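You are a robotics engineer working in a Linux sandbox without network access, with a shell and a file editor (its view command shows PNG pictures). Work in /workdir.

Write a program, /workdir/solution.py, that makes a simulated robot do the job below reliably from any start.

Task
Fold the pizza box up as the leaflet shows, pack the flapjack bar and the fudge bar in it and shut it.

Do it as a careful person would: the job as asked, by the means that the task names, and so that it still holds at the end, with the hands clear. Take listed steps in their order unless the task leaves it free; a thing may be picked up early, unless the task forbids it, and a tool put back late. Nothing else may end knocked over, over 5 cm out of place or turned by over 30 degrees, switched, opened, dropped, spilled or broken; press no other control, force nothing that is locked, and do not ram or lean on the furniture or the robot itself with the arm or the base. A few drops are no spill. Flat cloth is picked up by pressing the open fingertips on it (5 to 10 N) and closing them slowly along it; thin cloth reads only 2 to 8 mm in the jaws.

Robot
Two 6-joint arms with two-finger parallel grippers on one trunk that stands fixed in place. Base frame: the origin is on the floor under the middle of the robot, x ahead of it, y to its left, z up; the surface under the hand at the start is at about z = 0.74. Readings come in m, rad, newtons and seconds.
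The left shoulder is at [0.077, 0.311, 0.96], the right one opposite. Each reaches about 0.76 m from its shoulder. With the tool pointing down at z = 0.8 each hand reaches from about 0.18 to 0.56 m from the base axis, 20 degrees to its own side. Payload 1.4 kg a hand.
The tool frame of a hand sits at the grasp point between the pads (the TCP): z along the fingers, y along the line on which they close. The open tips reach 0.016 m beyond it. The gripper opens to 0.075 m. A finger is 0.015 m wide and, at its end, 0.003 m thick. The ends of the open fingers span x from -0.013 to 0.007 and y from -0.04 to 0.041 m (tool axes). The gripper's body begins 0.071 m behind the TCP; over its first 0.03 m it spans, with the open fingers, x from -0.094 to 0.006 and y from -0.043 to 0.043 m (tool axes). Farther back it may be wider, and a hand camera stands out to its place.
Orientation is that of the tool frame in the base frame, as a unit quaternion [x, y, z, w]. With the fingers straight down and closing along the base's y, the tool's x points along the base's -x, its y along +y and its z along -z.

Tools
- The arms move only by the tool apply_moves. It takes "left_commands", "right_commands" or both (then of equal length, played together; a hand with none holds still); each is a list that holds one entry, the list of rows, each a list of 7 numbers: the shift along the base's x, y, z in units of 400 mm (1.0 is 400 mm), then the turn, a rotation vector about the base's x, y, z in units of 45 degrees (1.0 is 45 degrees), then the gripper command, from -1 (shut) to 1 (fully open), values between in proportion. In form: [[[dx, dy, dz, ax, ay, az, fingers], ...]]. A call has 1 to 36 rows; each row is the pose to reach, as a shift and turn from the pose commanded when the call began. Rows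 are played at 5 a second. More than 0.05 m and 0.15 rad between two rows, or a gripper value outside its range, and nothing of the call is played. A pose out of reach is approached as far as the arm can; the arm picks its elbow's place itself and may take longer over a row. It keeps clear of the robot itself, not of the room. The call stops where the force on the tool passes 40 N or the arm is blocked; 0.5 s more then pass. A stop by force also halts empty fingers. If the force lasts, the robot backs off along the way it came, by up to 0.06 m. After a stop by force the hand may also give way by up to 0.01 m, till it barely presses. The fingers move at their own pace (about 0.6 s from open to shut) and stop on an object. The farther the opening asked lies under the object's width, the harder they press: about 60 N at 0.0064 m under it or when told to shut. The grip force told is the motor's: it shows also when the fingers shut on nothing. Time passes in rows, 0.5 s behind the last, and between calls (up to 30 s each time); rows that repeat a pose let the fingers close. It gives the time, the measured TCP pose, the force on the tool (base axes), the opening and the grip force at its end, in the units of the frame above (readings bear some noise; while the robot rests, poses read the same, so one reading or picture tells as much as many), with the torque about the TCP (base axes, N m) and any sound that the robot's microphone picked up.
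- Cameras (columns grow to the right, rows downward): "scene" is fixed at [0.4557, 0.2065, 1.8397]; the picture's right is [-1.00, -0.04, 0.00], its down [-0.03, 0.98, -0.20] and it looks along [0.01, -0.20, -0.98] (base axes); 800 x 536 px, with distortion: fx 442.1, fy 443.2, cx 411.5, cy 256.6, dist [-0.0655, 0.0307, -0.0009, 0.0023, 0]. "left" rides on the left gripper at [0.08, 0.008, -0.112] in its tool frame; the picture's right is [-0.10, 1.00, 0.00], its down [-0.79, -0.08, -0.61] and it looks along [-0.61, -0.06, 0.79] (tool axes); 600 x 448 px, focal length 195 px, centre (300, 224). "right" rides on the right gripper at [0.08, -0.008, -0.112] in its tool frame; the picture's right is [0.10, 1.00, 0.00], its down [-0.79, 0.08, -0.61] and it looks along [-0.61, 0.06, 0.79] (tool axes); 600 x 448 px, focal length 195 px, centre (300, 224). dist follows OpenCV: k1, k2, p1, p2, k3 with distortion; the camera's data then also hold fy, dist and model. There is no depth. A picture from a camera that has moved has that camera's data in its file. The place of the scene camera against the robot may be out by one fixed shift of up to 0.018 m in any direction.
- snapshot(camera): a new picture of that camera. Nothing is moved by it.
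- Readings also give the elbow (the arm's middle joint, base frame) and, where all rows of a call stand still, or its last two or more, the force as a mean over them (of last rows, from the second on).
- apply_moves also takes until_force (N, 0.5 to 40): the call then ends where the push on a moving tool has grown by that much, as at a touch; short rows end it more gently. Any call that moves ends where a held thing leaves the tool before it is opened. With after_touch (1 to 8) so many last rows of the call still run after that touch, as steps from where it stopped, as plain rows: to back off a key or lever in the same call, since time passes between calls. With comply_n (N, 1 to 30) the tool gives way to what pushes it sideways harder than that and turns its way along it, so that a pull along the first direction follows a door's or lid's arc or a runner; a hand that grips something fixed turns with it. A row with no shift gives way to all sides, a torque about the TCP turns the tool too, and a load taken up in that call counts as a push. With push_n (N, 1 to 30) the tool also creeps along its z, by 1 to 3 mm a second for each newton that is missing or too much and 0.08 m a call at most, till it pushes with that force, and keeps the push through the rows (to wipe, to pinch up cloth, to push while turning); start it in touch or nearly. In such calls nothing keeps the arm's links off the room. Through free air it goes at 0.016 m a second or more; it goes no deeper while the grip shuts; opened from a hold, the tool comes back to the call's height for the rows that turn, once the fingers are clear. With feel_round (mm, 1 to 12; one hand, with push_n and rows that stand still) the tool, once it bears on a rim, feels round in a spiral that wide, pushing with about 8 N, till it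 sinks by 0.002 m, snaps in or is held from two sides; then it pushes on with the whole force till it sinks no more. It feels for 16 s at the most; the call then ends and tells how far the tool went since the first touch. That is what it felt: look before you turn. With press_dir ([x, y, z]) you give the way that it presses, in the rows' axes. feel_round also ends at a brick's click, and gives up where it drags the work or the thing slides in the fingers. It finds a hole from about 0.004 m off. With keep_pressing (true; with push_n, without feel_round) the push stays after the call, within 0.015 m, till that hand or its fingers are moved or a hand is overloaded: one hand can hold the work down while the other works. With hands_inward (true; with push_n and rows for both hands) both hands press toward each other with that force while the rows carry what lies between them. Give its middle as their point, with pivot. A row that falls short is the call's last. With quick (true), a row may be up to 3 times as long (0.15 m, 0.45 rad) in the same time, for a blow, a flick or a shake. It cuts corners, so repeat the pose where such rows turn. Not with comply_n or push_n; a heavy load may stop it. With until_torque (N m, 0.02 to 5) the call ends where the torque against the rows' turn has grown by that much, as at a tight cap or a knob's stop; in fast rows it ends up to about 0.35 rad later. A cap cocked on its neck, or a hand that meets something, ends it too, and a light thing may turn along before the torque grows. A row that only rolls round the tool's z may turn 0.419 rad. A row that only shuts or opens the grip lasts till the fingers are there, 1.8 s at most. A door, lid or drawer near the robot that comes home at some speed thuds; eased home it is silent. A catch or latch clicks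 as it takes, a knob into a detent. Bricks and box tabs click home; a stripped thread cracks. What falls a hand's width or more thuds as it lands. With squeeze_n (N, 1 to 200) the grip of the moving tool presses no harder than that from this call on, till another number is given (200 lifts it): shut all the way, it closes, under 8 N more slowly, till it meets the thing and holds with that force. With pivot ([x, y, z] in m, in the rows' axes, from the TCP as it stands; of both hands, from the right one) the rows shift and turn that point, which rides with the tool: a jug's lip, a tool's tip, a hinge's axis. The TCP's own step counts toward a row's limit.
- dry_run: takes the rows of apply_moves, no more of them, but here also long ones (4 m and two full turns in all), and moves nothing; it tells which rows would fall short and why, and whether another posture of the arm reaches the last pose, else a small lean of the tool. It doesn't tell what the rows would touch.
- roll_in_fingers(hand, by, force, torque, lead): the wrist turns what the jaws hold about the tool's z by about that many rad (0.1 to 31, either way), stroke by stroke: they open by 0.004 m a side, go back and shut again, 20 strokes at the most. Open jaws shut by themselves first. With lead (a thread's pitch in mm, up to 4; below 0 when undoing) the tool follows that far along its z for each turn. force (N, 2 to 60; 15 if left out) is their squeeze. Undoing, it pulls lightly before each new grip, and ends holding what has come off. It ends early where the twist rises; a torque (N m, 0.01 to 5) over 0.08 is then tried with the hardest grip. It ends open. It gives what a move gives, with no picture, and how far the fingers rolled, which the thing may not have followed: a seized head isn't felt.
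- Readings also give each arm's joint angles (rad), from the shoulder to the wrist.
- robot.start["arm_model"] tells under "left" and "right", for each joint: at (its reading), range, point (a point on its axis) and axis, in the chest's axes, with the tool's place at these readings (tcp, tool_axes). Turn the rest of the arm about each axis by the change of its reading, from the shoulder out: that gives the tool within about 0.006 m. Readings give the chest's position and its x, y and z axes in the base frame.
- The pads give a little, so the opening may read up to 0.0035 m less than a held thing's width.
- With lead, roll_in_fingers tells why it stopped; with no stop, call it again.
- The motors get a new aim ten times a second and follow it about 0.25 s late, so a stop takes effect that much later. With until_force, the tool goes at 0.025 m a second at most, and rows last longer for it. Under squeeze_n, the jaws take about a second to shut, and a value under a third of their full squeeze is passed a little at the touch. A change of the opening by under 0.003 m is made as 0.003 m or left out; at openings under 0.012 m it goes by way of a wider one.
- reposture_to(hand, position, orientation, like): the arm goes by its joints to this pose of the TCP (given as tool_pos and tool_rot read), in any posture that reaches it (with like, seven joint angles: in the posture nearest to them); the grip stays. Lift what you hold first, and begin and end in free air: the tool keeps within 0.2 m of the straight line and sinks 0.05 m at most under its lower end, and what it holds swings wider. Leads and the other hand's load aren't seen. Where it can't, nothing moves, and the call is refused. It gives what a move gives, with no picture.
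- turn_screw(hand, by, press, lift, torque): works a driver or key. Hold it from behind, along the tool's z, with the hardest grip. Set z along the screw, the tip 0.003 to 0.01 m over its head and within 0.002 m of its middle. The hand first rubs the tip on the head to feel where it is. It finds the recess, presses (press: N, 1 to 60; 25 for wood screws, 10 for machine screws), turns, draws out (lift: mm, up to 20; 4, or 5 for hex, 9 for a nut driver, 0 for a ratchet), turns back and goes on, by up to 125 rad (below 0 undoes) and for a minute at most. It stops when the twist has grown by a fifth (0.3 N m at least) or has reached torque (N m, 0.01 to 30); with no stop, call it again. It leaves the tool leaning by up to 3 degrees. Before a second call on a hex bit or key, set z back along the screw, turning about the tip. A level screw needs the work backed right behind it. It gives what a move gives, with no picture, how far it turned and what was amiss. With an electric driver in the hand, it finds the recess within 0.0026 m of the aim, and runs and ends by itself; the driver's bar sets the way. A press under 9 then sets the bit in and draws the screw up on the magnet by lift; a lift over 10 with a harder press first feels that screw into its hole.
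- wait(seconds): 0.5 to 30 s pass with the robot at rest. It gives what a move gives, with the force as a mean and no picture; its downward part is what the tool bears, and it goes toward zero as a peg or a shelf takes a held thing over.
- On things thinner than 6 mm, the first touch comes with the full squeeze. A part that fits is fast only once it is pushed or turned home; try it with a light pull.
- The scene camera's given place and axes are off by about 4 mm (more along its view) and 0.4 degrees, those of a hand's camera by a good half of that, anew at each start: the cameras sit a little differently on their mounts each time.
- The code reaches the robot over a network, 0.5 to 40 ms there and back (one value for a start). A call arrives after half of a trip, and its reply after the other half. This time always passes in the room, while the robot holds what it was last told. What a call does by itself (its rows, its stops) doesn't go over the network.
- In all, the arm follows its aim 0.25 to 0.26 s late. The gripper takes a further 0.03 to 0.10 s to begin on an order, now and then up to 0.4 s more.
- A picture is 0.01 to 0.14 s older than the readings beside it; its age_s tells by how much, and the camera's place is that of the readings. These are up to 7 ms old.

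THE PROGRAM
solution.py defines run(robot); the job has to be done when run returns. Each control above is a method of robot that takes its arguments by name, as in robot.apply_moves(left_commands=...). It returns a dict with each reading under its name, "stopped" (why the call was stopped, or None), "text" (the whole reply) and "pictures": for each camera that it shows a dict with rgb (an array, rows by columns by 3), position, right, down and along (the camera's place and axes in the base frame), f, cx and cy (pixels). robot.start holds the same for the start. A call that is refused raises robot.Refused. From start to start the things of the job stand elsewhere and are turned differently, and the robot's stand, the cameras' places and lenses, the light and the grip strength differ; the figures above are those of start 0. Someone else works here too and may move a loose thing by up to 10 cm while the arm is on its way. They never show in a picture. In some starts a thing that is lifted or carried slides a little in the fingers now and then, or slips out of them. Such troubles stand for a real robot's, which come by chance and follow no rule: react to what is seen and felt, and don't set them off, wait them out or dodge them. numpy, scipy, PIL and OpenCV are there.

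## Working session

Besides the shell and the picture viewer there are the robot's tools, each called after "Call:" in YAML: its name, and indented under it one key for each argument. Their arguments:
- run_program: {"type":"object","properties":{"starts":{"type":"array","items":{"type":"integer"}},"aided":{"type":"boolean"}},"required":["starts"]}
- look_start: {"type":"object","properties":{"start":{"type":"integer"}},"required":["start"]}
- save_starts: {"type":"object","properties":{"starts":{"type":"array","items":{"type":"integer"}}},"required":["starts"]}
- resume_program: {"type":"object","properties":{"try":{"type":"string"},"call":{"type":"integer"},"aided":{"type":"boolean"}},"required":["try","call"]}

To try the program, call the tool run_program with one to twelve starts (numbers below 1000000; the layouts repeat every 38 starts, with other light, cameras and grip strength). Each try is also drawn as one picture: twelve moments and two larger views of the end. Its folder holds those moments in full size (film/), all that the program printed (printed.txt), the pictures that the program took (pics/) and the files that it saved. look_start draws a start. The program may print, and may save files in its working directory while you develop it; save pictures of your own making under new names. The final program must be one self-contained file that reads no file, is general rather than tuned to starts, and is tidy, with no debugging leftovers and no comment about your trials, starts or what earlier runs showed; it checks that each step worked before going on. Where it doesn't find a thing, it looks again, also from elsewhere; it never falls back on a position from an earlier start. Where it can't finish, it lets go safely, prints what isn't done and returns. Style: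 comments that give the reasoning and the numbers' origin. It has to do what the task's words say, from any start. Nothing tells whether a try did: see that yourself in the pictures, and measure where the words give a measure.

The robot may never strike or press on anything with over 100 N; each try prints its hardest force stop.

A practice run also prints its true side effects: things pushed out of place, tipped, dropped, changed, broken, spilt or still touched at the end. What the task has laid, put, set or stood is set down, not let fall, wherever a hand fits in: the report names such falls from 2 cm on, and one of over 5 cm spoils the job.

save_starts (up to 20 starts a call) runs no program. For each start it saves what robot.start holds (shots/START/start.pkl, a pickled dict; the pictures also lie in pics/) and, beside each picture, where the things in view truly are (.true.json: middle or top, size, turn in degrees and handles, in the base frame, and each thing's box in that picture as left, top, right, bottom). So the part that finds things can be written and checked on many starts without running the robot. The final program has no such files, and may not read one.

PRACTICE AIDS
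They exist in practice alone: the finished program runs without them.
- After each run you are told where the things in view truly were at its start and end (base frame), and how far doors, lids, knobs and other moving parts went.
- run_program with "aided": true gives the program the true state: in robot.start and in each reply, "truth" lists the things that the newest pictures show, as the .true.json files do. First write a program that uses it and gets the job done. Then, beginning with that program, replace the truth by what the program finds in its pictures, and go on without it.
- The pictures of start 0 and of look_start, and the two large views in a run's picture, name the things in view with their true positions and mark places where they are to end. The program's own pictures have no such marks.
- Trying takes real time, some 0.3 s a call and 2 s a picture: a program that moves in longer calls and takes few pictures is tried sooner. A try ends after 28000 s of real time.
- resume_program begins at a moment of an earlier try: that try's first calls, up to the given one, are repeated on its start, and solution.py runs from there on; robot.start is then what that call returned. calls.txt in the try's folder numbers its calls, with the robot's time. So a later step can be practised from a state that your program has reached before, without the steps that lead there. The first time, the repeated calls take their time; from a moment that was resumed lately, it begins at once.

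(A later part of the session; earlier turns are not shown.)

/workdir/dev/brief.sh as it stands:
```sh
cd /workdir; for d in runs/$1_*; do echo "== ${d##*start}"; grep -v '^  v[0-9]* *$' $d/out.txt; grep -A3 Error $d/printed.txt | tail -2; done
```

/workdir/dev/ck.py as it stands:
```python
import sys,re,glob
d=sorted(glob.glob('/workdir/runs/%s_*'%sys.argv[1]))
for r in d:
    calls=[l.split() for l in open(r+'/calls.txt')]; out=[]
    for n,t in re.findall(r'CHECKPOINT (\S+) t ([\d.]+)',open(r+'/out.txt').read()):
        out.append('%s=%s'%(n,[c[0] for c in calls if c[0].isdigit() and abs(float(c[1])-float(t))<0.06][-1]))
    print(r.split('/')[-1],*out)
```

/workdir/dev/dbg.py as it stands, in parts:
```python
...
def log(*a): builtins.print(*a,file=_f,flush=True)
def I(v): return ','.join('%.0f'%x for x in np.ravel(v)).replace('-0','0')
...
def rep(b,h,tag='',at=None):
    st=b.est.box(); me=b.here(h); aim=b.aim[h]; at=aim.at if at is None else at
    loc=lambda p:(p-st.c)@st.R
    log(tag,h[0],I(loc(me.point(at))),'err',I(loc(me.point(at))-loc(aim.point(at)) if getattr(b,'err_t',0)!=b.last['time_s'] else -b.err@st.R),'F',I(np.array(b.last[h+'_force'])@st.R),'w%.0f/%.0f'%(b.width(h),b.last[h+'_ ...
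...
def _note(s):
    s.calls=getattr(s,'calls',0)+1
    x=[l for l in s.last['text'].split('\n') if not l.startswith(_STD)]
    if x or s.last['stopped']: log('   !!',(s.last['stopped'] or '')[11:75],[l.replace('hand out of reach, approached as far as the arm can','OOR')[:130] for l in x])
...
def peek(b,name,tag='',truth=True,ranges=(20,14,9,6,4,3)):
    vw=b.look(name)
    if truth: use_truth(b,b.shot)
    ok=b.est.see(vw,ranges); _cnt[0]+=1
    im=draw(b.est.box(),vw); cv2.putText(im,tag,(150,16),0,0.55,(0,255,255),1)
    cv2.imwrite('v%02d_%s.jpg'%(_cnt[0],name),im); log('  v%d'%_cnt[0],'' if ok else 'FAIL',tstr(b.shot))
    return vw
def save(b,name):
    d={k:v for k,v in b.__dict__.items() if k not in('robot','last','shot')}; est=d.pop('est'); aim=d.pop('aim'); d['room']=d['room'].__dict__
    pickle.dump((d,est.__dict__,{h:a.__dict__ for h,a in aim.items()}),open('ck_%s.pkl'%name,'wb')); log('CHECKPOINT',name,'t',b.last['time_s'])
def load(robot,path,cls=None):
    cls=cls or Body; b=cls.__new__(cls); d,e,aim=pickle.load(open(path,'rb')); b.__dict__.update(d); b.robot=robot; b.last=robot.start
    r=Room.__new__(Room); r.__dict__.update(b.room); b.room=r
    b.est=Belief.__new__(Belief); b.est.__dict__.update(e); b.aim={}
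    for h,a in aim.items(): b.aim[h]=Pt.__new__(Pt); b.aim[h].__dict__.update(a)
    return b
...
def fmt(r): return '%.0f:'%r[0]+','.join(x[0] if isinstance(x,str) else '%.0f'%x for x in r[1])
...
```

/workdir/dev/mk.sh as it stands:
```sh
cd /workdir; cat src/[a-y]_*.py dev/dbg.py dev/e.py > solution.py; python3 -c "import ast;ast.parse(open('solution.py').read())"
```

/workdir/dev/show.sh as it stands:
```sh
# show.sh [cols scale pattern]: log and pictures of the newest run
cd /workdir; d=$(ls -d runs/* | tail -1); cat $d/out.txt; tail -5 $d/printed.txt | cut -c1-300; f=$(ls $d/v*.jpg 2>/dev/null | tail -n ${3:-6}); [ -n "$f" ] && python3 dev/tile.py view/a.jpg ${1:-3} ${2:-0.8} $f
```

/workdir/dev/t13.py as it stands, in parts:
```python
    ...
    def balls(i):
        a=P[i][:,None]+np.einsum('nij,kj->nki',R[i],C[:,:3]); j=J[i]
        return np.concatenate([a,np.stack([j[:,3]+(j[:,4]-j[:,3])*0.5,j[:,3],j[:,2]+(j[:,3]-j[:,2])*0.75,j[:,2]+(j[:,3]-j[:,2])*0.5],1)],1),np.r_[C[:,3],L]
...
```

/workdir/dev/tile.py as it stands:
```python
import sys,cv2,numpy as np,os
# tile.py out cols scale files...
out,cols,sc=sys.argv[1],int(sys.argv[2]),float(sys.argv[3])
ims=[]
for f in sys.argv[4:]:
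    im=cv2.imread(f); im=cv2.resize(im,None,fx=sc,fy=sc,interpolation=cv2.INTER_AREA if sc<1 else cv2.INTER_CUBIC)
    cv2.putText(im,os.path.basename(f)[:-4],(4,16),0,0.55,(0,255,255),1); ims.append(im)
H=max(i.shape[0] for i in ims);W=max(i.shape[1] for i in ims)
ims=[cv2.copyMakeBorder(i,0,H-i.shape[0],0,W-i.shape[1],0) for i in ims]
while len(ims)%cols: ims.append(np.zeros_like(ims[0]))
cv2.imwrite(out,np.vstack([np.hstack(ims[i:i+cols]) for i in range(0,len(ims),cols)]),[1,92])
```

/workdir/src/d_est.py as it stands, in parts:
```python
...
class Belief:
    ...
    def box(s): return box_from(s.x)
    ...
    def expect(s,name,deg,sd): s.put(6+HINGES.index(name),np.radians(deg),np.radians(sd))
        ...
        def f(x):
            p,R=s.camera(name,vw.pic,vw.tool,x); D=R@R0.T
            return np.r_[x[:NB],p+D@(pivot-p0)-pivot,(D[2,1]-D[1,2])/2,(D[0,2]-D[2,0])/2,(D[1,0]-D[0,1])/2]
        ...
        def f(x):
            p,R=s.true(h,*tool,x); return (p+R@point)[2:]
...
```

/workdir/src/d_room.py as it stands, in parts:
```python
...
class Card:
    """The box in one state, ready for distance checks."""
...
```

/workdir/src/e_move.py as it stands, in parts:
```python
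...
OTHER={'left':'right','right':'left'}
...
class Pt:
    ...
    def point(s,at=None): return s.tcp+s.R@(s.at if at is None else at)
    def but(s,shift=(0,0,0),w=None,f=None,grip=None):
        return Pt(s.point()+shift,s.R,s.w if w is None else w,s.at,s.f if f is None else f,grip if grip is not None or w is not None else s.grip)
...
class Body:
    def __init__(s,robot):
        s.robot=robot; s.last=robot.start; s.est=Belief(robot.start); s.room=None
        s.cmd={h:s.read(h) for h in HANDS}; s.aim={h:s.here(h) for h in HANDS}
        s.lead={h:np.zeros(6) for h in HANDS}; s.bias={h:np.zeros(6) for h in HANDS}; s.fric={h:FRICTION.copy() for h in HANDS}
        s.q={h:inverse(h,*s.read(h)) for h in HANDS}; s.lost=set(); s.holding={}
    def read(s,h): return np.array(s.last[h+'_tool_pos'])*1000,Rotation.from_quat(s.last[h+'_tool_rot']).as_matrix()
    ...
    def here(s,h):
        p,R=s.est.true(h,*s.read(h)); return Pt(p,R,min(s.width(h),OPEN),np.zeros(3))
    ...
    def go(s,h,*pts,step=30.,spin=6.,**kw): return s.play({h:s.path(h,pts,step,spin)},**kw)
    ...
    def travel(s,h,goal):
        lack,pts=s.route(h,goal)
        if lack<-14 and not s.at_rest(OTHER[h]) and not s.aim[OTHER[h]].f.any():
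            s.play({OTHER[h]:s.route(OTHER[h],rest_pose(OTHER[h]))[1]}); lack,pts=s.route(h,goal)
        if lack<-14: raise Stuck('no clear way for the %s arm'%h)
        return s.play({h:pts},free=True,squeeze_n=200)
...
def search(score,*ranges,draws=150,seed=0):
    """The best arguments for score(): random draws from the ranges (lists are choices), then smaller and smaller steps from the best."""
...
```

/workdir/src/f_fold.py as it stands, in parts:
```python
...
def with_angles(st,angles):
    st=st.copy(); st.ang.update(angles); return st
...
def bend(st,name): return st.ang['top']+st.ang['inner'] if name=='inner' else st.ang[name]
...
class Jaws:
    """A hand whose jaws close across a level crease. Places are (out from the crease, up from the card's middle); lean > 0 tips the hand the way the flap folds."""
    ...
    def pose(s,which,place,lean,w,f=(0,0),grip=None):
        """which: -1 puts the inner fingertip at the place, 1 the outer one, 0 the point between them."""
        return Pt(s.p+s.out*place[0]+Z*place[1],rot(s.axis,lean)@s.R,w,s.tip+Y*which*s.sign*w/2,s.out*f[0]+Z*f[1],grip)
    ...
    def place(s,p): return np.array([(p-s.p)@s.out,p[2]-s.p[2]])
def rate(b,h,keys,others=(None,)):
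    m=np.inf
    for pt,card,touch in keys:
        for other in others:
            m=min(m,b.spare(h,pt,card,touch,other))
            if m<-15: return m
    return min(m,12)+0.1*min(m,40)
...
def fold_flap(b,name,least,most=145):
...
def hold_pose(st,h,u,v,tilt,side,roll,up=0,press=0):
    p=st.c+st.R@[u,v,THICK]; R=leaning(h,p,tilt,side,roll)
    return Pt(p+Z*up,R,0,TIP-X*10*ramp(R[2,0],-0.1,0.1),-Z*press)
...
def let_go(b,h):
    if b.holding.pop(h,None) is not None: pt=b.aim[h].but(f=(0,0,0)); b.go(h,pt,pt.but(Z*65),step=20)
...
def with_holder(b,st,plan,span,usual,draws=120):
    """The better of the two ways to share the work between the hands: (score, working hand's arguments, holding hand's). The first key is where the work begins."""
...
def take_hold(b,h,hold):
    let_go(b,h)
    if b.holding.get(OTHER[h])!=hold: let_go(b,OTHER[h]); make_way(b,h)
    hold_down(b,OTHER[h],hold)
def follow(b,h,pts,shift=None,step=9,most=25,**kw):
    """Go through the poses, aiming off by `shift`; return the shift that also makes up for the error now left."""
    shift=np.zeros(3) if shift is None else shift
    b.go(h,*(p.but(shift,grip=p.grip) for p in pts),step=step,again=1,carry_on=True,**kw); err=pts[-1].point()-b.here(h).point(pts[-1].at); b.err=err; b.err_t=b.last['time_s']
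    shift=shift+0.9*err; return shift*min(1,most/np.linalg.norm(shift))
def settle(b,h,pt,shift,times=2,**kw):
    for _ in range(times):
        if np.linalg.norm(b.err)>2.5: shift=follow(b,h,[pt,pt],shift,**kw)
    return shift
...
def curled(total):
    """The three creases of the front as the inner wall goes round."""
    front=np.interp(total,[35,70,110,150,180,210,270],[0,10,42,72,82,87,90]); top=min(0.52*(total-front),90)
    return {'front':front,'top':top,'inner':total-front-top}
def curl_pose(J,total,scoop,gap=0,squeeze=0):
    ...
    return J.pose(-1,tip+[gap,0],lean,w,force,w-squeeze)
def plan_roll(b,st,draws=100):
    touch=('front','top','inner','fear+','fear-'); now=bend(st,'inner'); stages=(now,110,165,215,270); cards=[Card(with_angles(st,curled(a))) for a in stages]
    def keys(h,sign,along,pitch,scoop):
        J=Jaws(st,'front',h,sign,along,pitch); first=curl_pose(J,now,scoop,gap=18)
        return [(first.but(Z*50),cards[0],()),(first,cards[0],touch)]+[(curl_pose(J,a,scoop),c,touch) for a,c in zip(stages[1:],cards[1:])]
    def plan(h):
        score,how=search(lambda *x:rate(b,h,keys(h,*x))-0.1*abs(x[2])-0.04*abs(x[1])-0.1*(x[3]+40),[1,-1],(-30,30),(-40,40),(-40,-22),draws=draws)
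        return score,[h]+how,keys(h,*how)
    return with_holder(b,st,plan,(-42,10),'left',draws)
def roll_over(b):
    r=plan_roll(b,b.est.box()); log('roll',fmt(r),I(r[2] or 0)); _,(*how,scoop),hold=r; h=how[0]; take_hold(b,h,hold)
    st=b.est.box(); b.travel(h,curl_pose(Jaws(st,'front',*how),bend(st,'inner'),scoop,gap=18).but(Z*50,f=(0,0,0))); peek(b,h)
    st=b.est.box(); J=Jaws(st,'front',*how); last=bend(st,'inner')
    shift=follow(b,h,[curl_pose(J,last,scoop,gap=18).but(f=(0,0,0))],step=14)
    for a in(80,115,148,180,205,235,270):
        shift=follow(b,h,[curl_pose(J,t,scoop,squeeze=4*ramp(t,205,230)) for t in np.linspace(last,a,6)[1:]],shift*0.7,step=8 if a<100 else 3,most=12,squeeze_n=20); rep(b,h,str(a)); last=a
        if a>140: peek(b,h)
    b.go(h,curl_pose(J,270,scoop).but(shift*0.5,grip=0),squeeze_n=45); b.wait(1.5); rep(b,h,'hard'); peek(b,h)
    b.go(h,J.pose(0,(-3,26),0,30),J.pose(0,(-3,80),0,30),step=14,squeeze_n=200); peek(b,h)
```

Call:
resume_program:
  try: "043_start26"
  call: 187
  aided: true

```text
start 26: the program ran to its end; ended at 435 s after 18 calls; force stops 0; side effects: stall box is still touched; picture: runs/046_start26/film.png
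truly, at the start (base frame, m): pizza box middle [0.404, -0.175, 0.741], turned 175.0 degrees; flapjack bar middle [0.431, 0.183, 0.748], turned 121.0 degrees; pizza box inside top [0.404, -0.176, 0.743], turned 175.0 degrees; fudge bar middle [0.575, 0.191, 0.748], turned 79.0 degrees; pizza box right side middle [0.292, -0.164, 0.741], turned to -0.0 degrees (shut 90.0, open 0.0); pizza box right front ear middle [0.303, -0.047, 0.741], turned to -0.0 degrees (shut 90.0, open 0.0); pizza box right back ear middle [0.281, -0.281, 0.741], turned to 0.0 degrees (shut 90.0, open 0.0); pizza box front wall middle [0.416, -0.057, 0.741], turned to -0.0 degrees (shut 90.0, open 0.0); pizza box wall top middle [0.419, -0.027, 0.741], turned to -0.0 degrees (shut 90.0, open 0.0); pizza box back wall middle [0.393, -0.292, 0.741], turned to -0.0 degrees (shut 90.0, open 0.0); pizza box inner wall middle [0.421, 0.002, 0.741], turned to -0.0 degrees (shut 90.0, open 0.0); pizza box left side middle [0.517, -0.185, 0.741], turned to 0.0 degrees (shut 90.0, open 0.0); pizza box left front ear middle [0.528, -0.068, 0.741], turned to -0.0 degrees (shut 90.0, open 0.0); pizza box right lid wing middle [0.28, -0.399, 0.741], turned to 0.0 degrees (shut 90.0, open 0.0); pizza box left back ear middle [0.506, -0.302, 0.741], turned to 0.0 degrees (shut 90.0, open 0.0); pizza box lid middle [0.382, -0.405, 0.741], turned to 0.0 degrees (shut 90.0, open 0.0)
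truly, at the end (base frame, m): pizza box middle [0.401, -0.145, 0.741], turned 180.0 degrees; flapjack bar middle [0.431, 0.183, 0.748], turned 121.0 degrees; pizza box inside top [0.401, -0.147, 0.743], turned 180.0 degrees; fudge bar middle [0.575, 0.191, 0.748], turned 79.0 degrees; pizza box inner wall middle [0.402, -0.061, 0.77], turned to 102.5 degrees (shut 90.0, open 0.0); pizza box front wall middle [0.402, -0.054, 0.768], turned to 89.6 degrees (shut 90.0, open 0.0); pizza box wall top middle [0.402, -0.057, 0.795], turned to 76.6 degrees (shut 90.0, open 0.0); pizza box right front ear middle [0.344, -0.057, 0.768], turned to 89.6 degrees (shut 90.0, open 0.0); pizza box right side middle [0.314, -0.145, 0.768], turned to 89.1 degrees (shut 90.0, open 0.0); pizza box right back ear middle [0.342, -0.239, 0.768], turned to 78.6 degrees (shut 90.0, open 0.0); pizza box back wall middle [0.4, -0.264, 0.741], turned to 0.0 degrees (shut 90.0, open 0.0); pizza box left back ear middle [0.459, -0.24, 0.769], turned to 78.8 degrees (shut 90.0, open 0.0); pizza box left side middle [0.488, -0.146, 0.768], turned to 88.7 degrees (shut 90.0, open 0.0); pizza box lid middle [0.4, -0.377, 0.741], turned to -0.0 degrees (shut 90.0, open 0.0); pizza box right lid wing middle [0.297, -0.38, 0.742], turned to 0.1 degrees (shut 90.0, open 0.0); pizza box left lid wing middle [0.502, -0.381, 0.742], turned to 0.0 degrees (shut 90.0, open 0.0)
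truly, parts that move: pizza box right side turns from 90 (shut) to 0 (open) degrees: -0 at the start, -0 to 89.1 on the way, 89.1 at the end; pizza box right front ear turns from 90 (shut) to 0 (open) degrees: -0 at the start, -0 to 90.4 on the way, 89.6 at the end; pizza box right back ear turns from 90 (shut) to 0 (open) degrees: 0 at the start, 0 to 78.8 on the way, 78.6 at the end; pizza box front wall turns from 90 (shut) to 0 (open) degrees: -0 at the start, -0 to 90.2 on the way, 89.6 at the end; pizza box wall top turns from 90 (shut) to 0 (open) degrees: -0 at the start, -0 to 89 on the way, 76.6 at the end; pizza box back wall turns from 90 (shut) to 0 (open) degrees: -0 at the start, -0 to 0.1 on the way, 0 at the end; pizza box inner wall turns from 90 (shut) to 0 (open) degrees: -0 at the start, -0 to 110.8 on the way, 102.5 at the end; pizza box left side turns from 90 (shut) to 0 (open) degrees: 0 at the start, 0 to 89.1 on the way, 88.7 at the end
```

```bash
cd /workdir && sh dev/show.sh 2 1 4
```

```text
   !! row 2 (left hand): the held thing left the tool; the commanded p []
w34 z32 f8 sq20 l 93,15,21 err 3,6,-12 F -3,-4,5 w34/1 | front=87 top=78 inner=65 side+=89 side-=89 fear+=89 bear+=79 bear-=79 B399,-146,90
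w28 z20 f10 sq20 l 93,16,0 err 3,7,-21 F 2,2,3 w27/1 | front=89 top=89 inner=71
w22 z14 f12 sq20 l 90,17,1 err 1,7,-14 F 9,6,7 w25/15 | inner=73
w17 z12 f12 sq20 l 89,16,1 err -1,7,-12 F 4,6,8 w24/16 | 
w9 z12 f0 sq55 l 90,13,3 err 0,4,-10 F -4,-4,-3 w8/53 | top=69 inner=111
CHECKPOINT hard t 418.5
w9 z12 f0 sq200 l 93,11,4 err 3,2,-9 F 2,2,0 w9/5 | 
w9 z12 f10 sq200 l 93,11,2 err 4,2,-11 F -4,-3,6 w9/6 | top=74 inner=106
w13 z14 f0 sq200 l 93,12,10 err 3,3,-5 F 2,2,0 w13/0 | 
w13 z32 f0 sq200 l 93,12,25 err 4,3,-8 F 4,5,0 w13/0 | 
w9 z32 f0 sq8 l 92,11,27 err 3,2,-7 F -3,-4,0 w9/31 | 
w9 z8 f12 sq8 l 94,12,24 err 4,3,14 F -2,-1,17 w9/31 | 
w13 z14 f0 sq200 l 93,14,10 err 4,5,-5 F 5,5,0 w13/0 | top=76 inner=103
w13 z32 f0 sq200 l 93,12,26 err 3,3,-7 F -1,-1,-2 w13/0 | 
w9 z32 f0 sq8 l 92,10,26 err 3,1,-7 F -4,-4,0 w9/26 | front=90
w9 z8 f12 sq8 l 94,12,23 err 4,2,14 F -2,-2,17 w9/25 | 
w25 z14 f0 sq200 l 93,15,8 err 3,5,-7 F 2,1,-2 w24/0 | 
  v1  
```

```bash
cd /workdir && python3 - <<'E'
s=open('src/f_fold.py').read()
i=s.index("def roll_over(b):")
s=s[:i]+'''def roll_over(b):
    r=plan_roll(b,b.est.box()); log('roll',fmt(r),I(r[2] or 0)); _,(*how,scoop),hold=r; h=how[0]; take_hold(b,h,hold)
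    st=b.est.box(); b.travel(h,curl_pose(Jaws(st,'front',*how),bend(st,'inner'),scoop,gap=18).but(Z*50,f=(0,0,0))); peek(b,h)
    st=b.est.box(); J=Jaws(st,'front',*how); last=bend(st,'inner')
    shift=follow(b,h,[curl_pose(J,last,scoop,gap=18).but(f=(0,0,0))],step=14)
    for a in(80,115,148,180,205):
        shift=follow(b,h,[curl_pose(J,t,scoop) for t in np.linspace(last,a,6)[1:]],shift*0.7,step=8 if a<100 else 3,most=12,squeeze_n=20); rep(b,h,str(a)); last=a
    shift=shift*[1,1,0]
    b.go(h,*(J.pose(1,(1.3,z),lean,w,(-2,-7)).but(shift) for w,z,lean in((32,36,-10),(25,26,-5),(20,18,0))),step=3,again=3,carry_on=True); rep(b,h,'down')
    seat_tabs(b,h,J,shift)
def seat_tabs(b,h,J,shift):
    pt=J.pose(1,(1.3,16),0,9,grip=0).but(shift/2,grip=0); b.go(h,*[pt]*6,again=2,carry_on=True,squeeze_n=55); rep(b,h,'hard')
    middle=J.place(b.here(h).point(J.tip))[0]
    pt=J.pose(0,(middle,10),0,9,(0,-8)); b.go(h,pt,pt,pt,again=1,carry_on=True,squeeze_n=200)
    b.go(h,J.pose(0,(middle,16),0,22),J.pose(0,(middle,72),0,22),J.pose(0,(middle,72),0,0),step=14); peek(b,h)
    for off in(-2,0,-4):
        over=J.pose(0,(middle+off,62),0,0); shift=settle(b,h,over,follow(b,h,[over],most=10),most=10)*[1,1,0]; rep(b,h,'over')
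        for f in(12,22,32):
            pt=J.pose(0,(middle+off,54),0,0,(0,-f)).but(shift); b.go(h,pt,pt,pt); rep(b,h,str(f))
            if 'click' in b.last['text']: break
        b.go(h,over.but(Z*10))
        if b.clicks>=2: break
    b.go(h,over.but(Z*45)); peek(b,h)
'''
open('src/f_fold.py','w').write(s)
s=open('src/e_move.py').read()
s=s.replace("s.lost=set(); s.holding={}","s.lost=set(); s.holding={}; s.clicks=0")
open('src/e_move.py','w').write(s)
s=open('dev/dbg.py').read()
s=s.replace("    s.calls=getattr(s,'calls',0)+1\n","    s.clicks=getattr(s,'clicks',0)+s.last['text'].count('click')\n")
open('dev/dbg.py','w').write(s)
E
cat > dev/e.py <<'E'
def run(robot):
    b=load(robot,'/workdir/runs/043_start26/ck_205.pkl'); how,scoop,shift=b.x; h=how[0]; st=b.est.box(); J=Jaws(st,'front',*how)
    shift=shift*[1,1,0]
    b.go(h,*(J.pose(1,(1.3,z),lean,w,(-2,-7)).but(shift) for w,z,lean in((32,36,-10),(25,26,-5),(20,18,0))),step=3,again=3,carry_on=True,squeeze_n=20); rep(b,h,'down')
    seat_tabs(b,h,J,shift); save(b,'front')
    for n in('wing+','wing-','flap'): fold_flap(b,n,74); save(b,n)
E
sh dev/mk.sh
```

```text
(no output)
```

Call:
resume_program:
  try: "043_start26"
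  call: 187
  aided: true

```text
start 26: the program ran to its end; ended at 604 s after 86 calls; force stops 0; side effects: none; picture: runs/047_start26/film.png
truly, at the start (base frame, m): pizza box middle [0.404, -0.175, 0.741], turned 175.0 degrees; flapjack bar middle [0.431, 0.183, 0.748], turned 121.0 degrees; pizza box inside top [0.404, -0.176, 0.743], turned 175.0 degrees; fudge bar middle [0.575, 0.191, 0.748], turned 79.0 degrees; pizza box right side middle [0.292, -0.164, 0.741], turned to -0.0 degrees (shut 90.0, open 0.0); pizza box right front ear middle [0.303, -0.047, 0.741], turned to -0.0 degrees (shut 90.0, open 0.0); pizza box right back ear middle [0.281, -0.281, 0.741], turned to 0.0 degrees (shut 90.0, open 0.0); pizza box front wall middle [0.416, -0.057, 0.741], turned to -0.0 degrees (shut 90.0, open 0.0); pizza box wall top middle [0.419, -0.027, 0.741], turned to -0.0 degrees (shut 90.0, open 0.0); pizza box back wall middle [0.393, -0.292, 0.741], turned to -0.0 degrees (shut 90.0, open 0.0); pizza box inner wall middle [0.421, 0.002, 0.741], turned to -0.0 degrees (shut 90.0, open 0.0); pizza box left side middle [0.517, -0.185, 0.741], turned to 0.0 degrees (shut 90.0, open 0.0); pizza box left front ear middle [0.528, -0.068, 0.741], turned to -0.0 degrees (shut 90.0, open 0.0); pizza box right lid wing middle [0.28, -0.399, 0.741], turned to 0.0 degrees (shut 90.0, open 0.0); pizza box left back ear middle [0.506, -0.302, 0.741], turned to 0.0 degrees (shut 90.0, open 0.0); pizza box lid middle [0.382, -0.405, 0.741], turned to 0.0 degrees (shut 90.0, open 0.0)
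truly, at the end (base frame, m): pizza box middle [0.405, -0.137, 0.742], turned 178.0 degrees; flapjack bar middle [0.431, 0.183, 0.748], turned 121.0 degrees; pizza box inside top [0.404, -0.139, 0.743], turned 178.0 degrees; fudge bar middle [0.575, 0.191, 0.748], turned 79.0 degrees; pizza box lid flap middle [0.393, -0.455, 0.764], turned to 88.4 degrees (shut 90.0, open 0.0); pizza box right lid wing middle [0.311, -0.369, 0.762], turned to 80.4 degrees (shut 90.0, open 0.0); pizza box lid middle [0.396, -0.368, 0.741], turned to 0.0 degrees (shut 90.0, open 0.0); pizza box left lid wing middle [0.48, -0.375, 0.762], turned to 85.5 degrees (shut 90.0, open 0.0); pizza box back wall middle [0.4, -0.255, 0.742], turned to -0.0 degrees (shut 90.0, open 0.0); pizza box right back ear middle [0.344, -0.229, 0.768], turned to 78.4 degrees (shut 90.0, open 0.0); pizza box left back ear middle [0.461, -0.233, 0.77], turned to 78.6 degrees (shut 90.0, open 0.0); pizza box right side middle [0.318, -0.134, 0.768], turned to 90.7 degrees (shut 90.0, open 0.0); pizza box left side middle [0.493, -0.14, 0.768], turned to 86.4 degrees (shut 90.0, open 0.0); pizza box right front ear middle [0.351, -0.046, 0.768], turned to 87.7 degrees (shut 90.0, open 0.0); pizza box left front ear middle [0.467, -0.048, 0.77], turned to 83.8 degrees (shut 90.0, open 0.0); pizza box inner wall middle [0.408, -0.033, 0.801], turned to 60.2 degrees (shut 90.0, open 0.0)
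truly, parts that move: pizza box right side turns from 90 (shut) to 0 (open) degrees: -0 at the start, -0 to 90.7 on the way, 90.7 at the end; pizza box right front ear turns from 90 (shut) to 0 (open) degrees: -0 at the start, -0 to 89.6 on the way, 87.7 at the end; pizza box right back ear turns from 90 (shut) to 0 (open) degrees: 0 at the start, 0 to 78.8 on the way, 78.4 at the end; pizza box front wall turns from 90 (shut) to 0 (open) degrees: -0 at the start, -0 to 89.9 on the way, 48 at the end; pizza box wall top turns from 90 (shut) to 0 (open) degrees: -0 at the start, -0 to 86.7 on the way, 42.5 at the end; pizza box back wall turns from 90 (shut) to 0 (open) degrees: -0 at the start, -0.1 to -0 on the way, -0 at the end; pizza box inner wall turns from 90 (shut) to 0 (open) degrees: -0 at the start, -0 to 109.2 on the way, 60.2 at the end; pizza box left side turns from 90 (shut) to 0 (open) degrees: 0 at the start, 0 to 90.6 on the way, 86.4 at the end
```

```bash
cd /workdir && sh dev/show.sh 3 0.8 3 >/dev/null; sh dev/brief.sh 047; python3 dev/ck.py 047; python3 dev/tile.py view/a.jpg 3 0.8 runs/047*/v0[12]* $(ls runs/047*/v*|tail -1)
```

```text
== 26
down l 91,14,19 err 1,5,-1 F 3,0,6 w20/4 | front=89 top=87 inner=77 side+=89 side-=89 fear+=90 bear+=79 bear-=79 B400,-146,90
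hard l 92,11,20 err 1,0,2 F -3,-2,0 w9/53 | top=72 inner=108
  v1  front=50 top=43 inner=61 side-=87 fear+=86
over l 86,12,64 err 0,-2,0 F 2,1,0 w0/38 | top=45 inner=64
12 l 86,13,55 err 3,-6,-1 F 0,-1,9 w0/38 | top=48 inner=71 side-=89
22 l 86,14,52 err 3,-5,-3 F 1,-1,19 w0/38 | inner=73 side+=90 side-=90 fear+=88
32 l 89,15,49 err 6,-3,-6 F 0,0,29 w0/38 | 
over l 88,14,61 err 0,0,-2 F -3,-3,0 w0/38 | front=49 top=47 inner=67 side-=87
12 l 89,14,53 err 3,-2,-2 F -2,-3,12 w0/38 | top=50 inner=73 side-=90
22 l 90,15,52 err 4,-1,-4 F -2,-2,20 w0/38 | 
32 l 92,17,47 err 6,1,-9 F 1,0,28 w0/38 | front=47
over l 83,12,60 err -1,-1,-3 F -3,-5,1 w0/37 | front=50 top=48 inner=68 side-=86
12 l 83,13,54 err -1,-6,-1 F 3,1,9 w0/38 | inner=74 side-=91
22 l 84,14,53 err 0,-6,-3 F -1,-3,20 w0/38 | 
32 l 86,16,49 err 2,-3,-6 F 1,0,27 w0/38 | 
  v2  top=42 inner=61 side-=87
CHECKPOINT front t 443.8
wing+ -1:r,1,-282,23
catch r -281,61,-3 err 1,2,-2 F 3,8,27 w66/15 | 
d22 50,30,61 r -280,60,1 err 3,0,4 F -5,2,14 w56/2 | wing+=51
  v4  wing+=21
d26 145,46,18 r -277,77,11 err 5,21,16 F -2,2,14 w40/13 | wing+=60
  v5  wing+=35 B404,-143,91
d31 145,46,21 r -277,62,-1 err 5,11,3 F -3,-5,11 w11/1 | fear-=84 wing+=138
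  v6  wing+=81
CHECKPOINT wing+ t 499.5
wing- 13:r,1,-248,0
catch r -251,-65,1 err -3,-6,1 F 0,-1,18 w57/13 | 
d13 50,36,54 r -250,-65,-4 err -2,4,-1 F 1,5,22 w37/0 | wing-=5
catch r -250,-61,1 err -3,-2,1 F 0,1,18 w61/13 | 
d17 70,45,53 r -252,-62,-6 err -4,3,-2 F 1,9,25 w36/0 | wing-=10 B410,-145,93
d23 70,38,57 r -256,-64,-4 err -8,-6,-1 F 2,4,17 w41/14 | wing-=51
  v10  wing-=28
d28 145,46,19 r -254,-69,7 err -6,-15,11 F 1,-2,19 w37/11 | wing-=82 B405,-144,88
  v11  wing-=47
d37 145,46,24 r -252,-45,-3 err -4,0,1 F 2,5,19 w14/0 | wing-=153
  v12  wing-=86
CHECKPOINT wing- t 573.0
flap 13:r,-1,30,-0
catch r -298,30,2 err -4,0,3 F -2,-4,17 w64/8 | 
d20 50,31,59 r -298,30,0 err -1,-1,3 F 0,-1,24 w54/4 | flap=46
  v14  flap=20 B405,-137,88
d26 145,46,18 r -291,31,-2 err 1,0,2 F -1,-2,19 w8/15 | front=48 flap=151
  v15  flap=88
CHECKPOINT flap t 604.0
047_start26 front=213 wing+=231 wing-=260 flap=272
```

View /workdir/view/a.jpg

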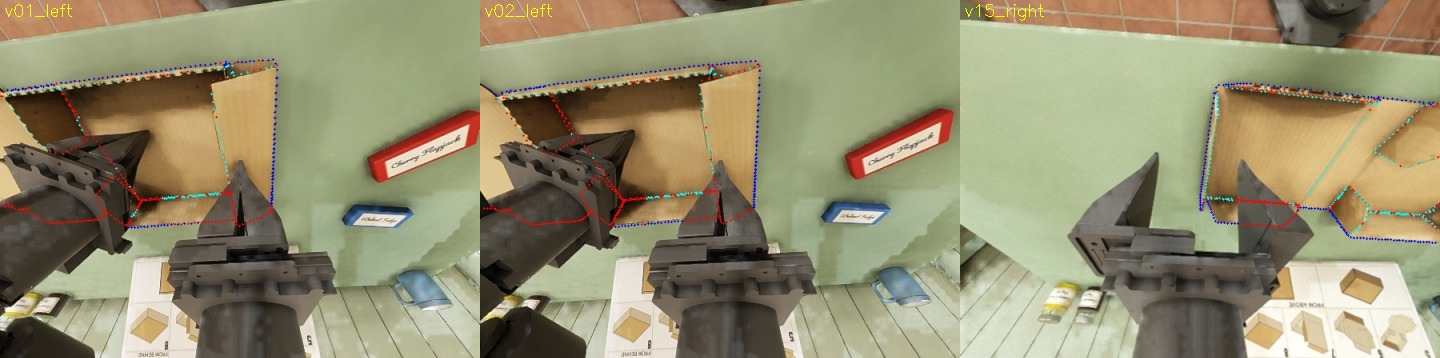

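```bash
cd /workdir && python3 - <<'E'
s=open('src/f_fold.py').read()
i=s.index("def plan_roll(b,st,draws=100):")
s=s[:i]+'''def rim_pose(st,h,v,*lean,u=86.,up=0,press=0): return hold_pose(st,h,u,v,*lean,up=52+up,press=press).but(w=3)
def plan_press(b,st,h,other,draws=100):
    card=Card(with_angles(st,curled(270))); touch=('top','inner','front','fear+','fear-')
    def score(*x): return rate(b,h,[(rim_pose(st,h,*x),card,touch),(rim_pose(st,h,*x,up=35),card,())],[other])-0.08*np.hypot(*x[1:3])-0.02*abs(x[0])
    return search(score,(-68,68),(-15,38),(-30,30),(-100,100),draws=draws)
def plan_roll(b,st,draws=100):
    touch=('front','top','inner','fear+','fear-'); now=bend(st,'inner'); stages=(now,110,165,215,270); cards=[Card(with_angles(st,curled(a))) for a in stages]
    def keys(h,sign,along,pitch,scoop):
        J=Jaws(st,'front',h,sign,along,pitch); first=curl_pose(J,now,scoop,gap=18)
        return [(first.but(Z*50),cards[0],()),(first,cards[0],touch)]+[(curl_pose(J,a,scoop),c,touch) for a,c in zip(stages[1:],cards[1:])]
    def plan(h):
        best=(-np.inf,)
        for span in((-45,-20),(20,45)):
            score,how=search(lambda *x:rate(b,h,keys(h,*x))-0.1*abs(x[2])-0.1*(x[3]+40),[1,-1],span,(-40,40),(-40,-22),draws=draws*2//3)
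            if score>-15: score=min(score,plan_press(b,st,OTHER[h],b.balls(h,keys(h,*how)[-1][0]),draws)[0]+3)
            best=max(best,(score,[h]+how,keys(h,*how)),key=lambda f:f[0])
        return best
    return with_holder(b,st,plan,(-42,10),'left',draws)
def roll_over(b):
    r=plan_roll(b,b.est.box()); log('roll',fmt(r),I(r[2] or 0)); _,(*how,scoop),hold=r; h=how[0]; take_hold(b,h,hold)
    st=b.est.box(); b.travel(h,curl_pose(Jaws(st,'front',*how),bend(st,'inner'),scoop,gap=18).but(Z*50,f=(0,0,0))); peek(b,h)
    st=b.est.box(); J=Jaws(st,'front',*how); last=bend(st,'inner')
    shift=follow(b,h,[curl_pose(J,last,scoop,gap=18).but(f=(0,0,0))],step=14)
    for a in(80,115,148,180,205):
        shift=follow(b,h,[curl_pose(J,t,scoop) for t in np.linspace(last,a,6)[1:]],shift*0.7,step=8 if a<100 else 3,most=12,squeeze_n=20); rep(b,h,str(a)); last=a
    shift=shift*[1,1,0]
    b.go(h,*(J.pose(1,(1.3,z),lean,w,(-2,-7)).but(shift) for w,z,lean in((32,36,-10),(25,26,-5),(20,18,0))),step=3,again=3,carry_on=True); rep(b,h,'down')
    seat_tabs(b,h,J,shift)
def seat_tabs(b,h,J,shift):
    pt=J.pose(1,(1.3,16),0,9).but(shift/2,grip=0); b.go(h,*[pt]*6,again=2,carry_on=True,squeeze_n=55); rep(b,h,'hard')
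    middle=J.place(b.here(h).point(J.tip))[0]; g=OTHER[h]; b.clicks=0
    clamp=J.pose(0,(middle,10),0,9,(0,-8)); b.go(h,clamp,clamp,clamp,again=1,carry_on=True,squeeze_n=200); rep(b,h,'eased')
    for n in('front','top','inner'): b.est.expect(n,{'front':90,'top':74,'inner':106}[n],1)
    let_go(b,g); r=plan_press(b,b.est.box(),g,b.balls(h),200); how=r[1]; log('press',fmt(r))
    b.travel(g,rim_pose(b.est.box(),g,*how,up=35)); peek(b,g); st=b.est.box()
    for u in(86,88.5,83.5):
        over=rim_pose(st,g,*how,u=u,up=7); shift=settle(b,g,over,follow(b,g,[over],step=14,most=10),most=10)*[1,1,0]; rep(b,g,'over')
        for f in(15,30):
            pt=rim_pose(st,g,*how,u=u,press=f).but(shift); b.go(g,pt,pt,pt,again=1); rep(b,g,str(f))
        if b.clicks<2: b.go(h,*[clamp.but(w=14)]*3); rep(b,h,'loose')
        if b.clicks>=2: break
        b.go(h,*[clamp]*3); b.go(g,over)
    b.go(g,over,rim_pose(st,g,*how,up=50))
    b.go(h,J.pose(0,(middle,16),0,26),J.pose(0,(middle,85),0,26),step=14); peek(b,h)
'''
open('src/f_fold.py','w').write(s)
E
cat > dev/e.py <<'E'
def run(robot):
    b=load(robot,'/workdir/runs/040_start26/ck_nudged.pkl')
    roll_over(b); save(b,'front')
    if b.clicks<2: return
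    for n in('wing+','wing-','flap'): fold_flap(b,n,83); save(b,n)
E
sh dev/mk.sh
```

```text
(no output)
```

Call:
resume_program:
  try: "040_start26"
  call: 176
  aided: true

```text
start 26: the program ran to its end; ended at 672 s after 116 calls; force stops 0; side effects: none; picture: runs/048_start26/film.png
truly, at the start (base frame, m): pizza box middle [0.404, -0.175, 0.741], turned 175.0 degrees; flapjack bar middle [0.431, 0.183, 0.748], turned 121.0 degrees; pizza box inside top [0.404, -0.176, 0.743], turned 175.0 degrees; fudge bar middle [0.575, 0.191, 0.748], turned 79.0 degrees; pizza box right side middle [0.292, -0.164, 0.741], turned to -0.0 degrees (shut 90.0, open 0.0); pizza box right front ear middle [0.303, -0.047, 0.741], turned to -0.0 degrees (shut 90.0, open 0.0); pizza box right back ear middle [0.281, -0.281, 0.741], turned to 0.0 degrees (shut 90.0, open 0.0); pizza box front wall middle [0.416, -0.057, 0.741], turned to -0.0 degrees (shut 90.0, open 0.0); pizza box wall top middle [0.419, -0.027, 0.741], turned to -0.0 degrees (shut 90.0, open 0.0); pizza box back wall middle [0.393, -0.292, 0.741], turned to -0.0 degrees (shut 90.0, open 0.0); pizza box inner wall middle [0.421, 0.002, 0.741], turned to -0.0 degrees (shut 90.0, open 0.0); pizza box left side middle [0.517, -0.185, 0.741], turned to 0.0 degrees (shut 90.0, open 0.0); pizza box left front ear middle [0.528, -0.068, 0.741], turned to -0.0 degrees (shut 90.0, open 0.0); pizza box right lid wing middle [0.28, -0.399, 0.741], turned to 0.0 degrees (shut 90.0, open 0.0); pizza box left back ear middle [0.506, -0.302, 0.741], turned to 0.0 degrees (shut 90.0, open 0.0); pizza box lid middle [0.382, -0.405, 0.741], turned to 0.0 degrees (shut 90.0, open 0.0)
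truly, at the end (base frame, m): pizza box middle [0.404, -0.116, 0.742], turned 179.0 degrees; flapjack bar middle [0.431, 0.183, 0.748], turned 121.0 degrees; pizza box inside top [0.404, -0.118, 0.743], turned 179.0 degrees; fudge bar middle [0.575, 0.191, 0.748], turned 79.0 degrees; pizza box lid flap middle [0.4, -0.435, 0.764], turned to 86.4 degrees (shut 90.0, open 0.0); pizza box right lid wing middle [0.316, -0.35, 0.762], turned to 82.1 degrees (shut 90.0, open 0.0); pizza box lid middle [0.401, -0.347, 0.741], turned to 0.0 degrees (shut 90.0, open 0.0); pizza box left lid wing middle [0.483, -0.352, 0.762], turned to 90.4 degrees (shut 90.0, open 0.0); pizza box back wall middle [0.402, -0.234, 0.742], turned to -0.0 degrees (shut 90.0, open 0.0); pizza box right back ear middle [0.344, -0.209, 0.769], turned to 78.0 degrees (shut 90.0, open 0.0); pizza box left back ear middle [0.461, -0.211, 0.769], turned to 78.2 degrees (shut 90.0, open 0.0); pizza box right side middle [0.317, -0.115, 0.768], turned to 88.8 degrees (shut 90.0, open 0.0); pizza box left side middle [0.491, -0.117, 0.768], turned to 88.7 degrees (shut 90.0, open 0.0); pizza box inner wall middle [0.405, -0.031, 0.77], turned to 98.8 degrees (shut 90.0, open 0.0); pizza box wall top middle [0.405, -0.027, 0.795], turned to 80.3 degrees (shut 90.0, open 0.0); pizza box front wall middle [0.405, -0.024, 0.768], turned to 89.5 degrees (shut 90.0, open 0.0)
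truly, parts that move: pizza box right side turns from 90 (shut) to 0 (open) degrees: -0 at the start, -0 to 92 on the way, 88.8 at the end; pizza box right front ear turns from 90 (shut) to 0 (open) degrees: -0 at the start, -0 to 90 on the way, 89.6 at the end; pizza box right back ear turns from 90 (shut) to 0 (open) degrees: 0 at the start, 0 to 78.8 on the way, 78 at the end; pizza box front wall turns from 90 (shut) to 0 (open) degrees: -0 at the start, -0 to 90.4 on the way, 89.5 at the end; pizza box wall top turns from 90 (shut) to 0 (open) degrees: -0 at the start, -0 to 81.6 on the way, 80.3 at the end; pizza box back wall turns from 90 (shut) to 0 (open) degrees: -0 at the start, -0.2 to 0.1 on the way, -0 at the end; pizza box inner wall turns from 90 (shut) to 0 (open) degrees: -0 at the start, -0 to 117.8 on the way, 98.8 at the end; pizza box left side turns from 90 (shut) to 0 (open) degrees: 0 at the start, 0 to 88.8 on the way, 88.7 at the end
```

```bash
cd /workdir && sh dev/brief.sh 048; python3 dev/ck.py 048
```

```text
== 26
roll -6:l,1,-34,-13,-40 -42,39,10,3,-18
hold r -47,39,1 err -5,-1,-1 F 1,1,19 w0/39 | top=12 inner=19 side+=92 side-=87 fear+=82 fear-=80 bear+=79 bear-=79 B399,-146,90
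80 l 160,-31,49 err 4,4,-9 F 3,0,-3 w0/38 | front=13 top=27 inner=32
115 l 119,-30,81 err 2,4,1 F 6,5,0 w18/0 | front=45 top=30 inner=35 side+=88 side-=84 fear+=85 fear-=82
148 l 77,-32,80 err -1,2,2 F 6,6,3 w60/0 | front=71 top=33 inner=40 side-=83 fear+=88 fear-=86
180 l 58,-33,57 err 0,1,-3 F 1,2,6 w57/0 | front=80 top=50 inner=50 fear-=88
205 l 59,-34,42 err 1,1,-3 F 3,4,5 w38/0 | front=87 top=60 inner=60 side-=85 fear+=89 fear-=90
   !! row 9 (left hand): the held thing left the tool; the commanded p []
down l 92,-33,14 err 0,5,-5 F 1,-2,5 w20/2 | front=89 top=64 inner=102 side-=88
hard l 93,-36,12 err 1,0,-5 F -5,-5,-1 w8/53 | top=65 inner=115
eased l 94,-32,1 err 5,2,-10 F 4,4,4 w9/29 | top=62 inner=117 B398,-141,90
press -4:14,34,30,-94
  v2  B399,-135,90
over r 87,13,63 err 1,-1,1 F -1,0,1 w2/0 | 
15 r 83,13,55 err 2,-5,1 F -1,3,15 w2/0 | 
30 r 81,16,47 err 0,-2,-8 F -2,5,27 w1/0 | top=78 inner=102
   !!  ['heard: click, click']
loose l 90,-32,1 err 12,3,-11 F 0,-2,5 w14/0 | top=81 inner=99
CHECKPOINT front t 433.6
wing+ -3:r,1,-269,24
catch r -267,60,-1 err 1,1,0 F 2,5,27 w66/11 | 
d22 50,30,61 r -266,57,-1 err 2,-3,2 F -1,-3,17 w50/0 | 
catch r -268,59,0 err 0,0,0 F 1,3,25 w65/15 | 
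d20 50,32,60 r -267,59,-1 err 1,-3,2 F -3,-1,17 w49/0 | wing+=6
catch r -268,60,-1 err 0,0,0 F 1,5,26 w67/9 | 
d22 70,41,56 r -265,64,-3 err 3,4,1 F -2,-1,14 w41/0 | wing+=24
d27 145,46,18 r -264,81,11 err 4,26,16 F -2,2,15 w39/8 | wing+=75
  v8  wing+=40
d33 145,46,22 r -264,62,0 err 4,13,4 F -1,-3,11 w14/0 | wing+=137
  v9  wing+=80
d40 145,46,26 r -265,54,0 err 4,12,4 F -1,0,13 w16/0 | wing+=140
  v10  wing+=82
d40 145,46,26 r -266,54,0 err 2,12,4 F -1,-1,13 w16/0 | wing+=139
  v11  wing+=82
d40 145,46,26 r -266,54,0 err 2,12,5 F -2,-1,15 w18/0 | wing+=137
  v12  wing+=82
CHECKPOINT wing+ t 563.5
wing- 13:r,1,-248,0
catch r -251,-63,1 err -3,-4,1 F -1,-6,17 w60/9 | 
d16 50,34,56 r -251,-62,-4 err -3,5,-1 F 0,6,23 w40/0 | B404,-137,92
catch r -251,-60,1 err -3,-1,1 F 0,0,17 w63/15 | 
d19 50,33,59 r -252,-58,-3 err -4,5,0 F -1,8,25 w45/0 | wing-=6
catch r -251,-59,1 err -3,0,2 F 0,-6,18 w65/13 | 
d21 70,42,55 r -252,-63,-3 err -4,-2,1 F 1,8,27 w45/0 | wing-=27
d28 145,46,19 r -256,-70,7 err -8,-16,11 F 1,2,20 w36/12 | wing-=85 B401,-137,90
  v17  wing-=49
d38 145,46,25 r -250,-44,-2 err -2,0,2 F 1,7,21 w15/0 | wing-=153
  v18  wing-=90
CHECKPOINT wing- t 630.9
flap 13:r,-1,33,-0
catch r -298,35,3 err -3,2,3 F -1,-3,18 w67/8 | 
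d23 50,30,62 r -297,34,0 err -3,1,3 F -2,-2,22 w54/5 | flap=45
  v20  flap=20 B403,-129,90
d26 70,29,57 r -292,35,0 err 0,2,3 F 0,-1,22 w50/5 | flap=68
  v21  flap=32 B404,-116,89
d30 145,46,20 r -285,33,-2 err 3,0,2 F -2,-1,22 w10/0 | flap=155
  v22  flap=86
CHECKPOINT flap t 672.1
048_start26 front=202 wing+=246 wing-=273 flap=291
```

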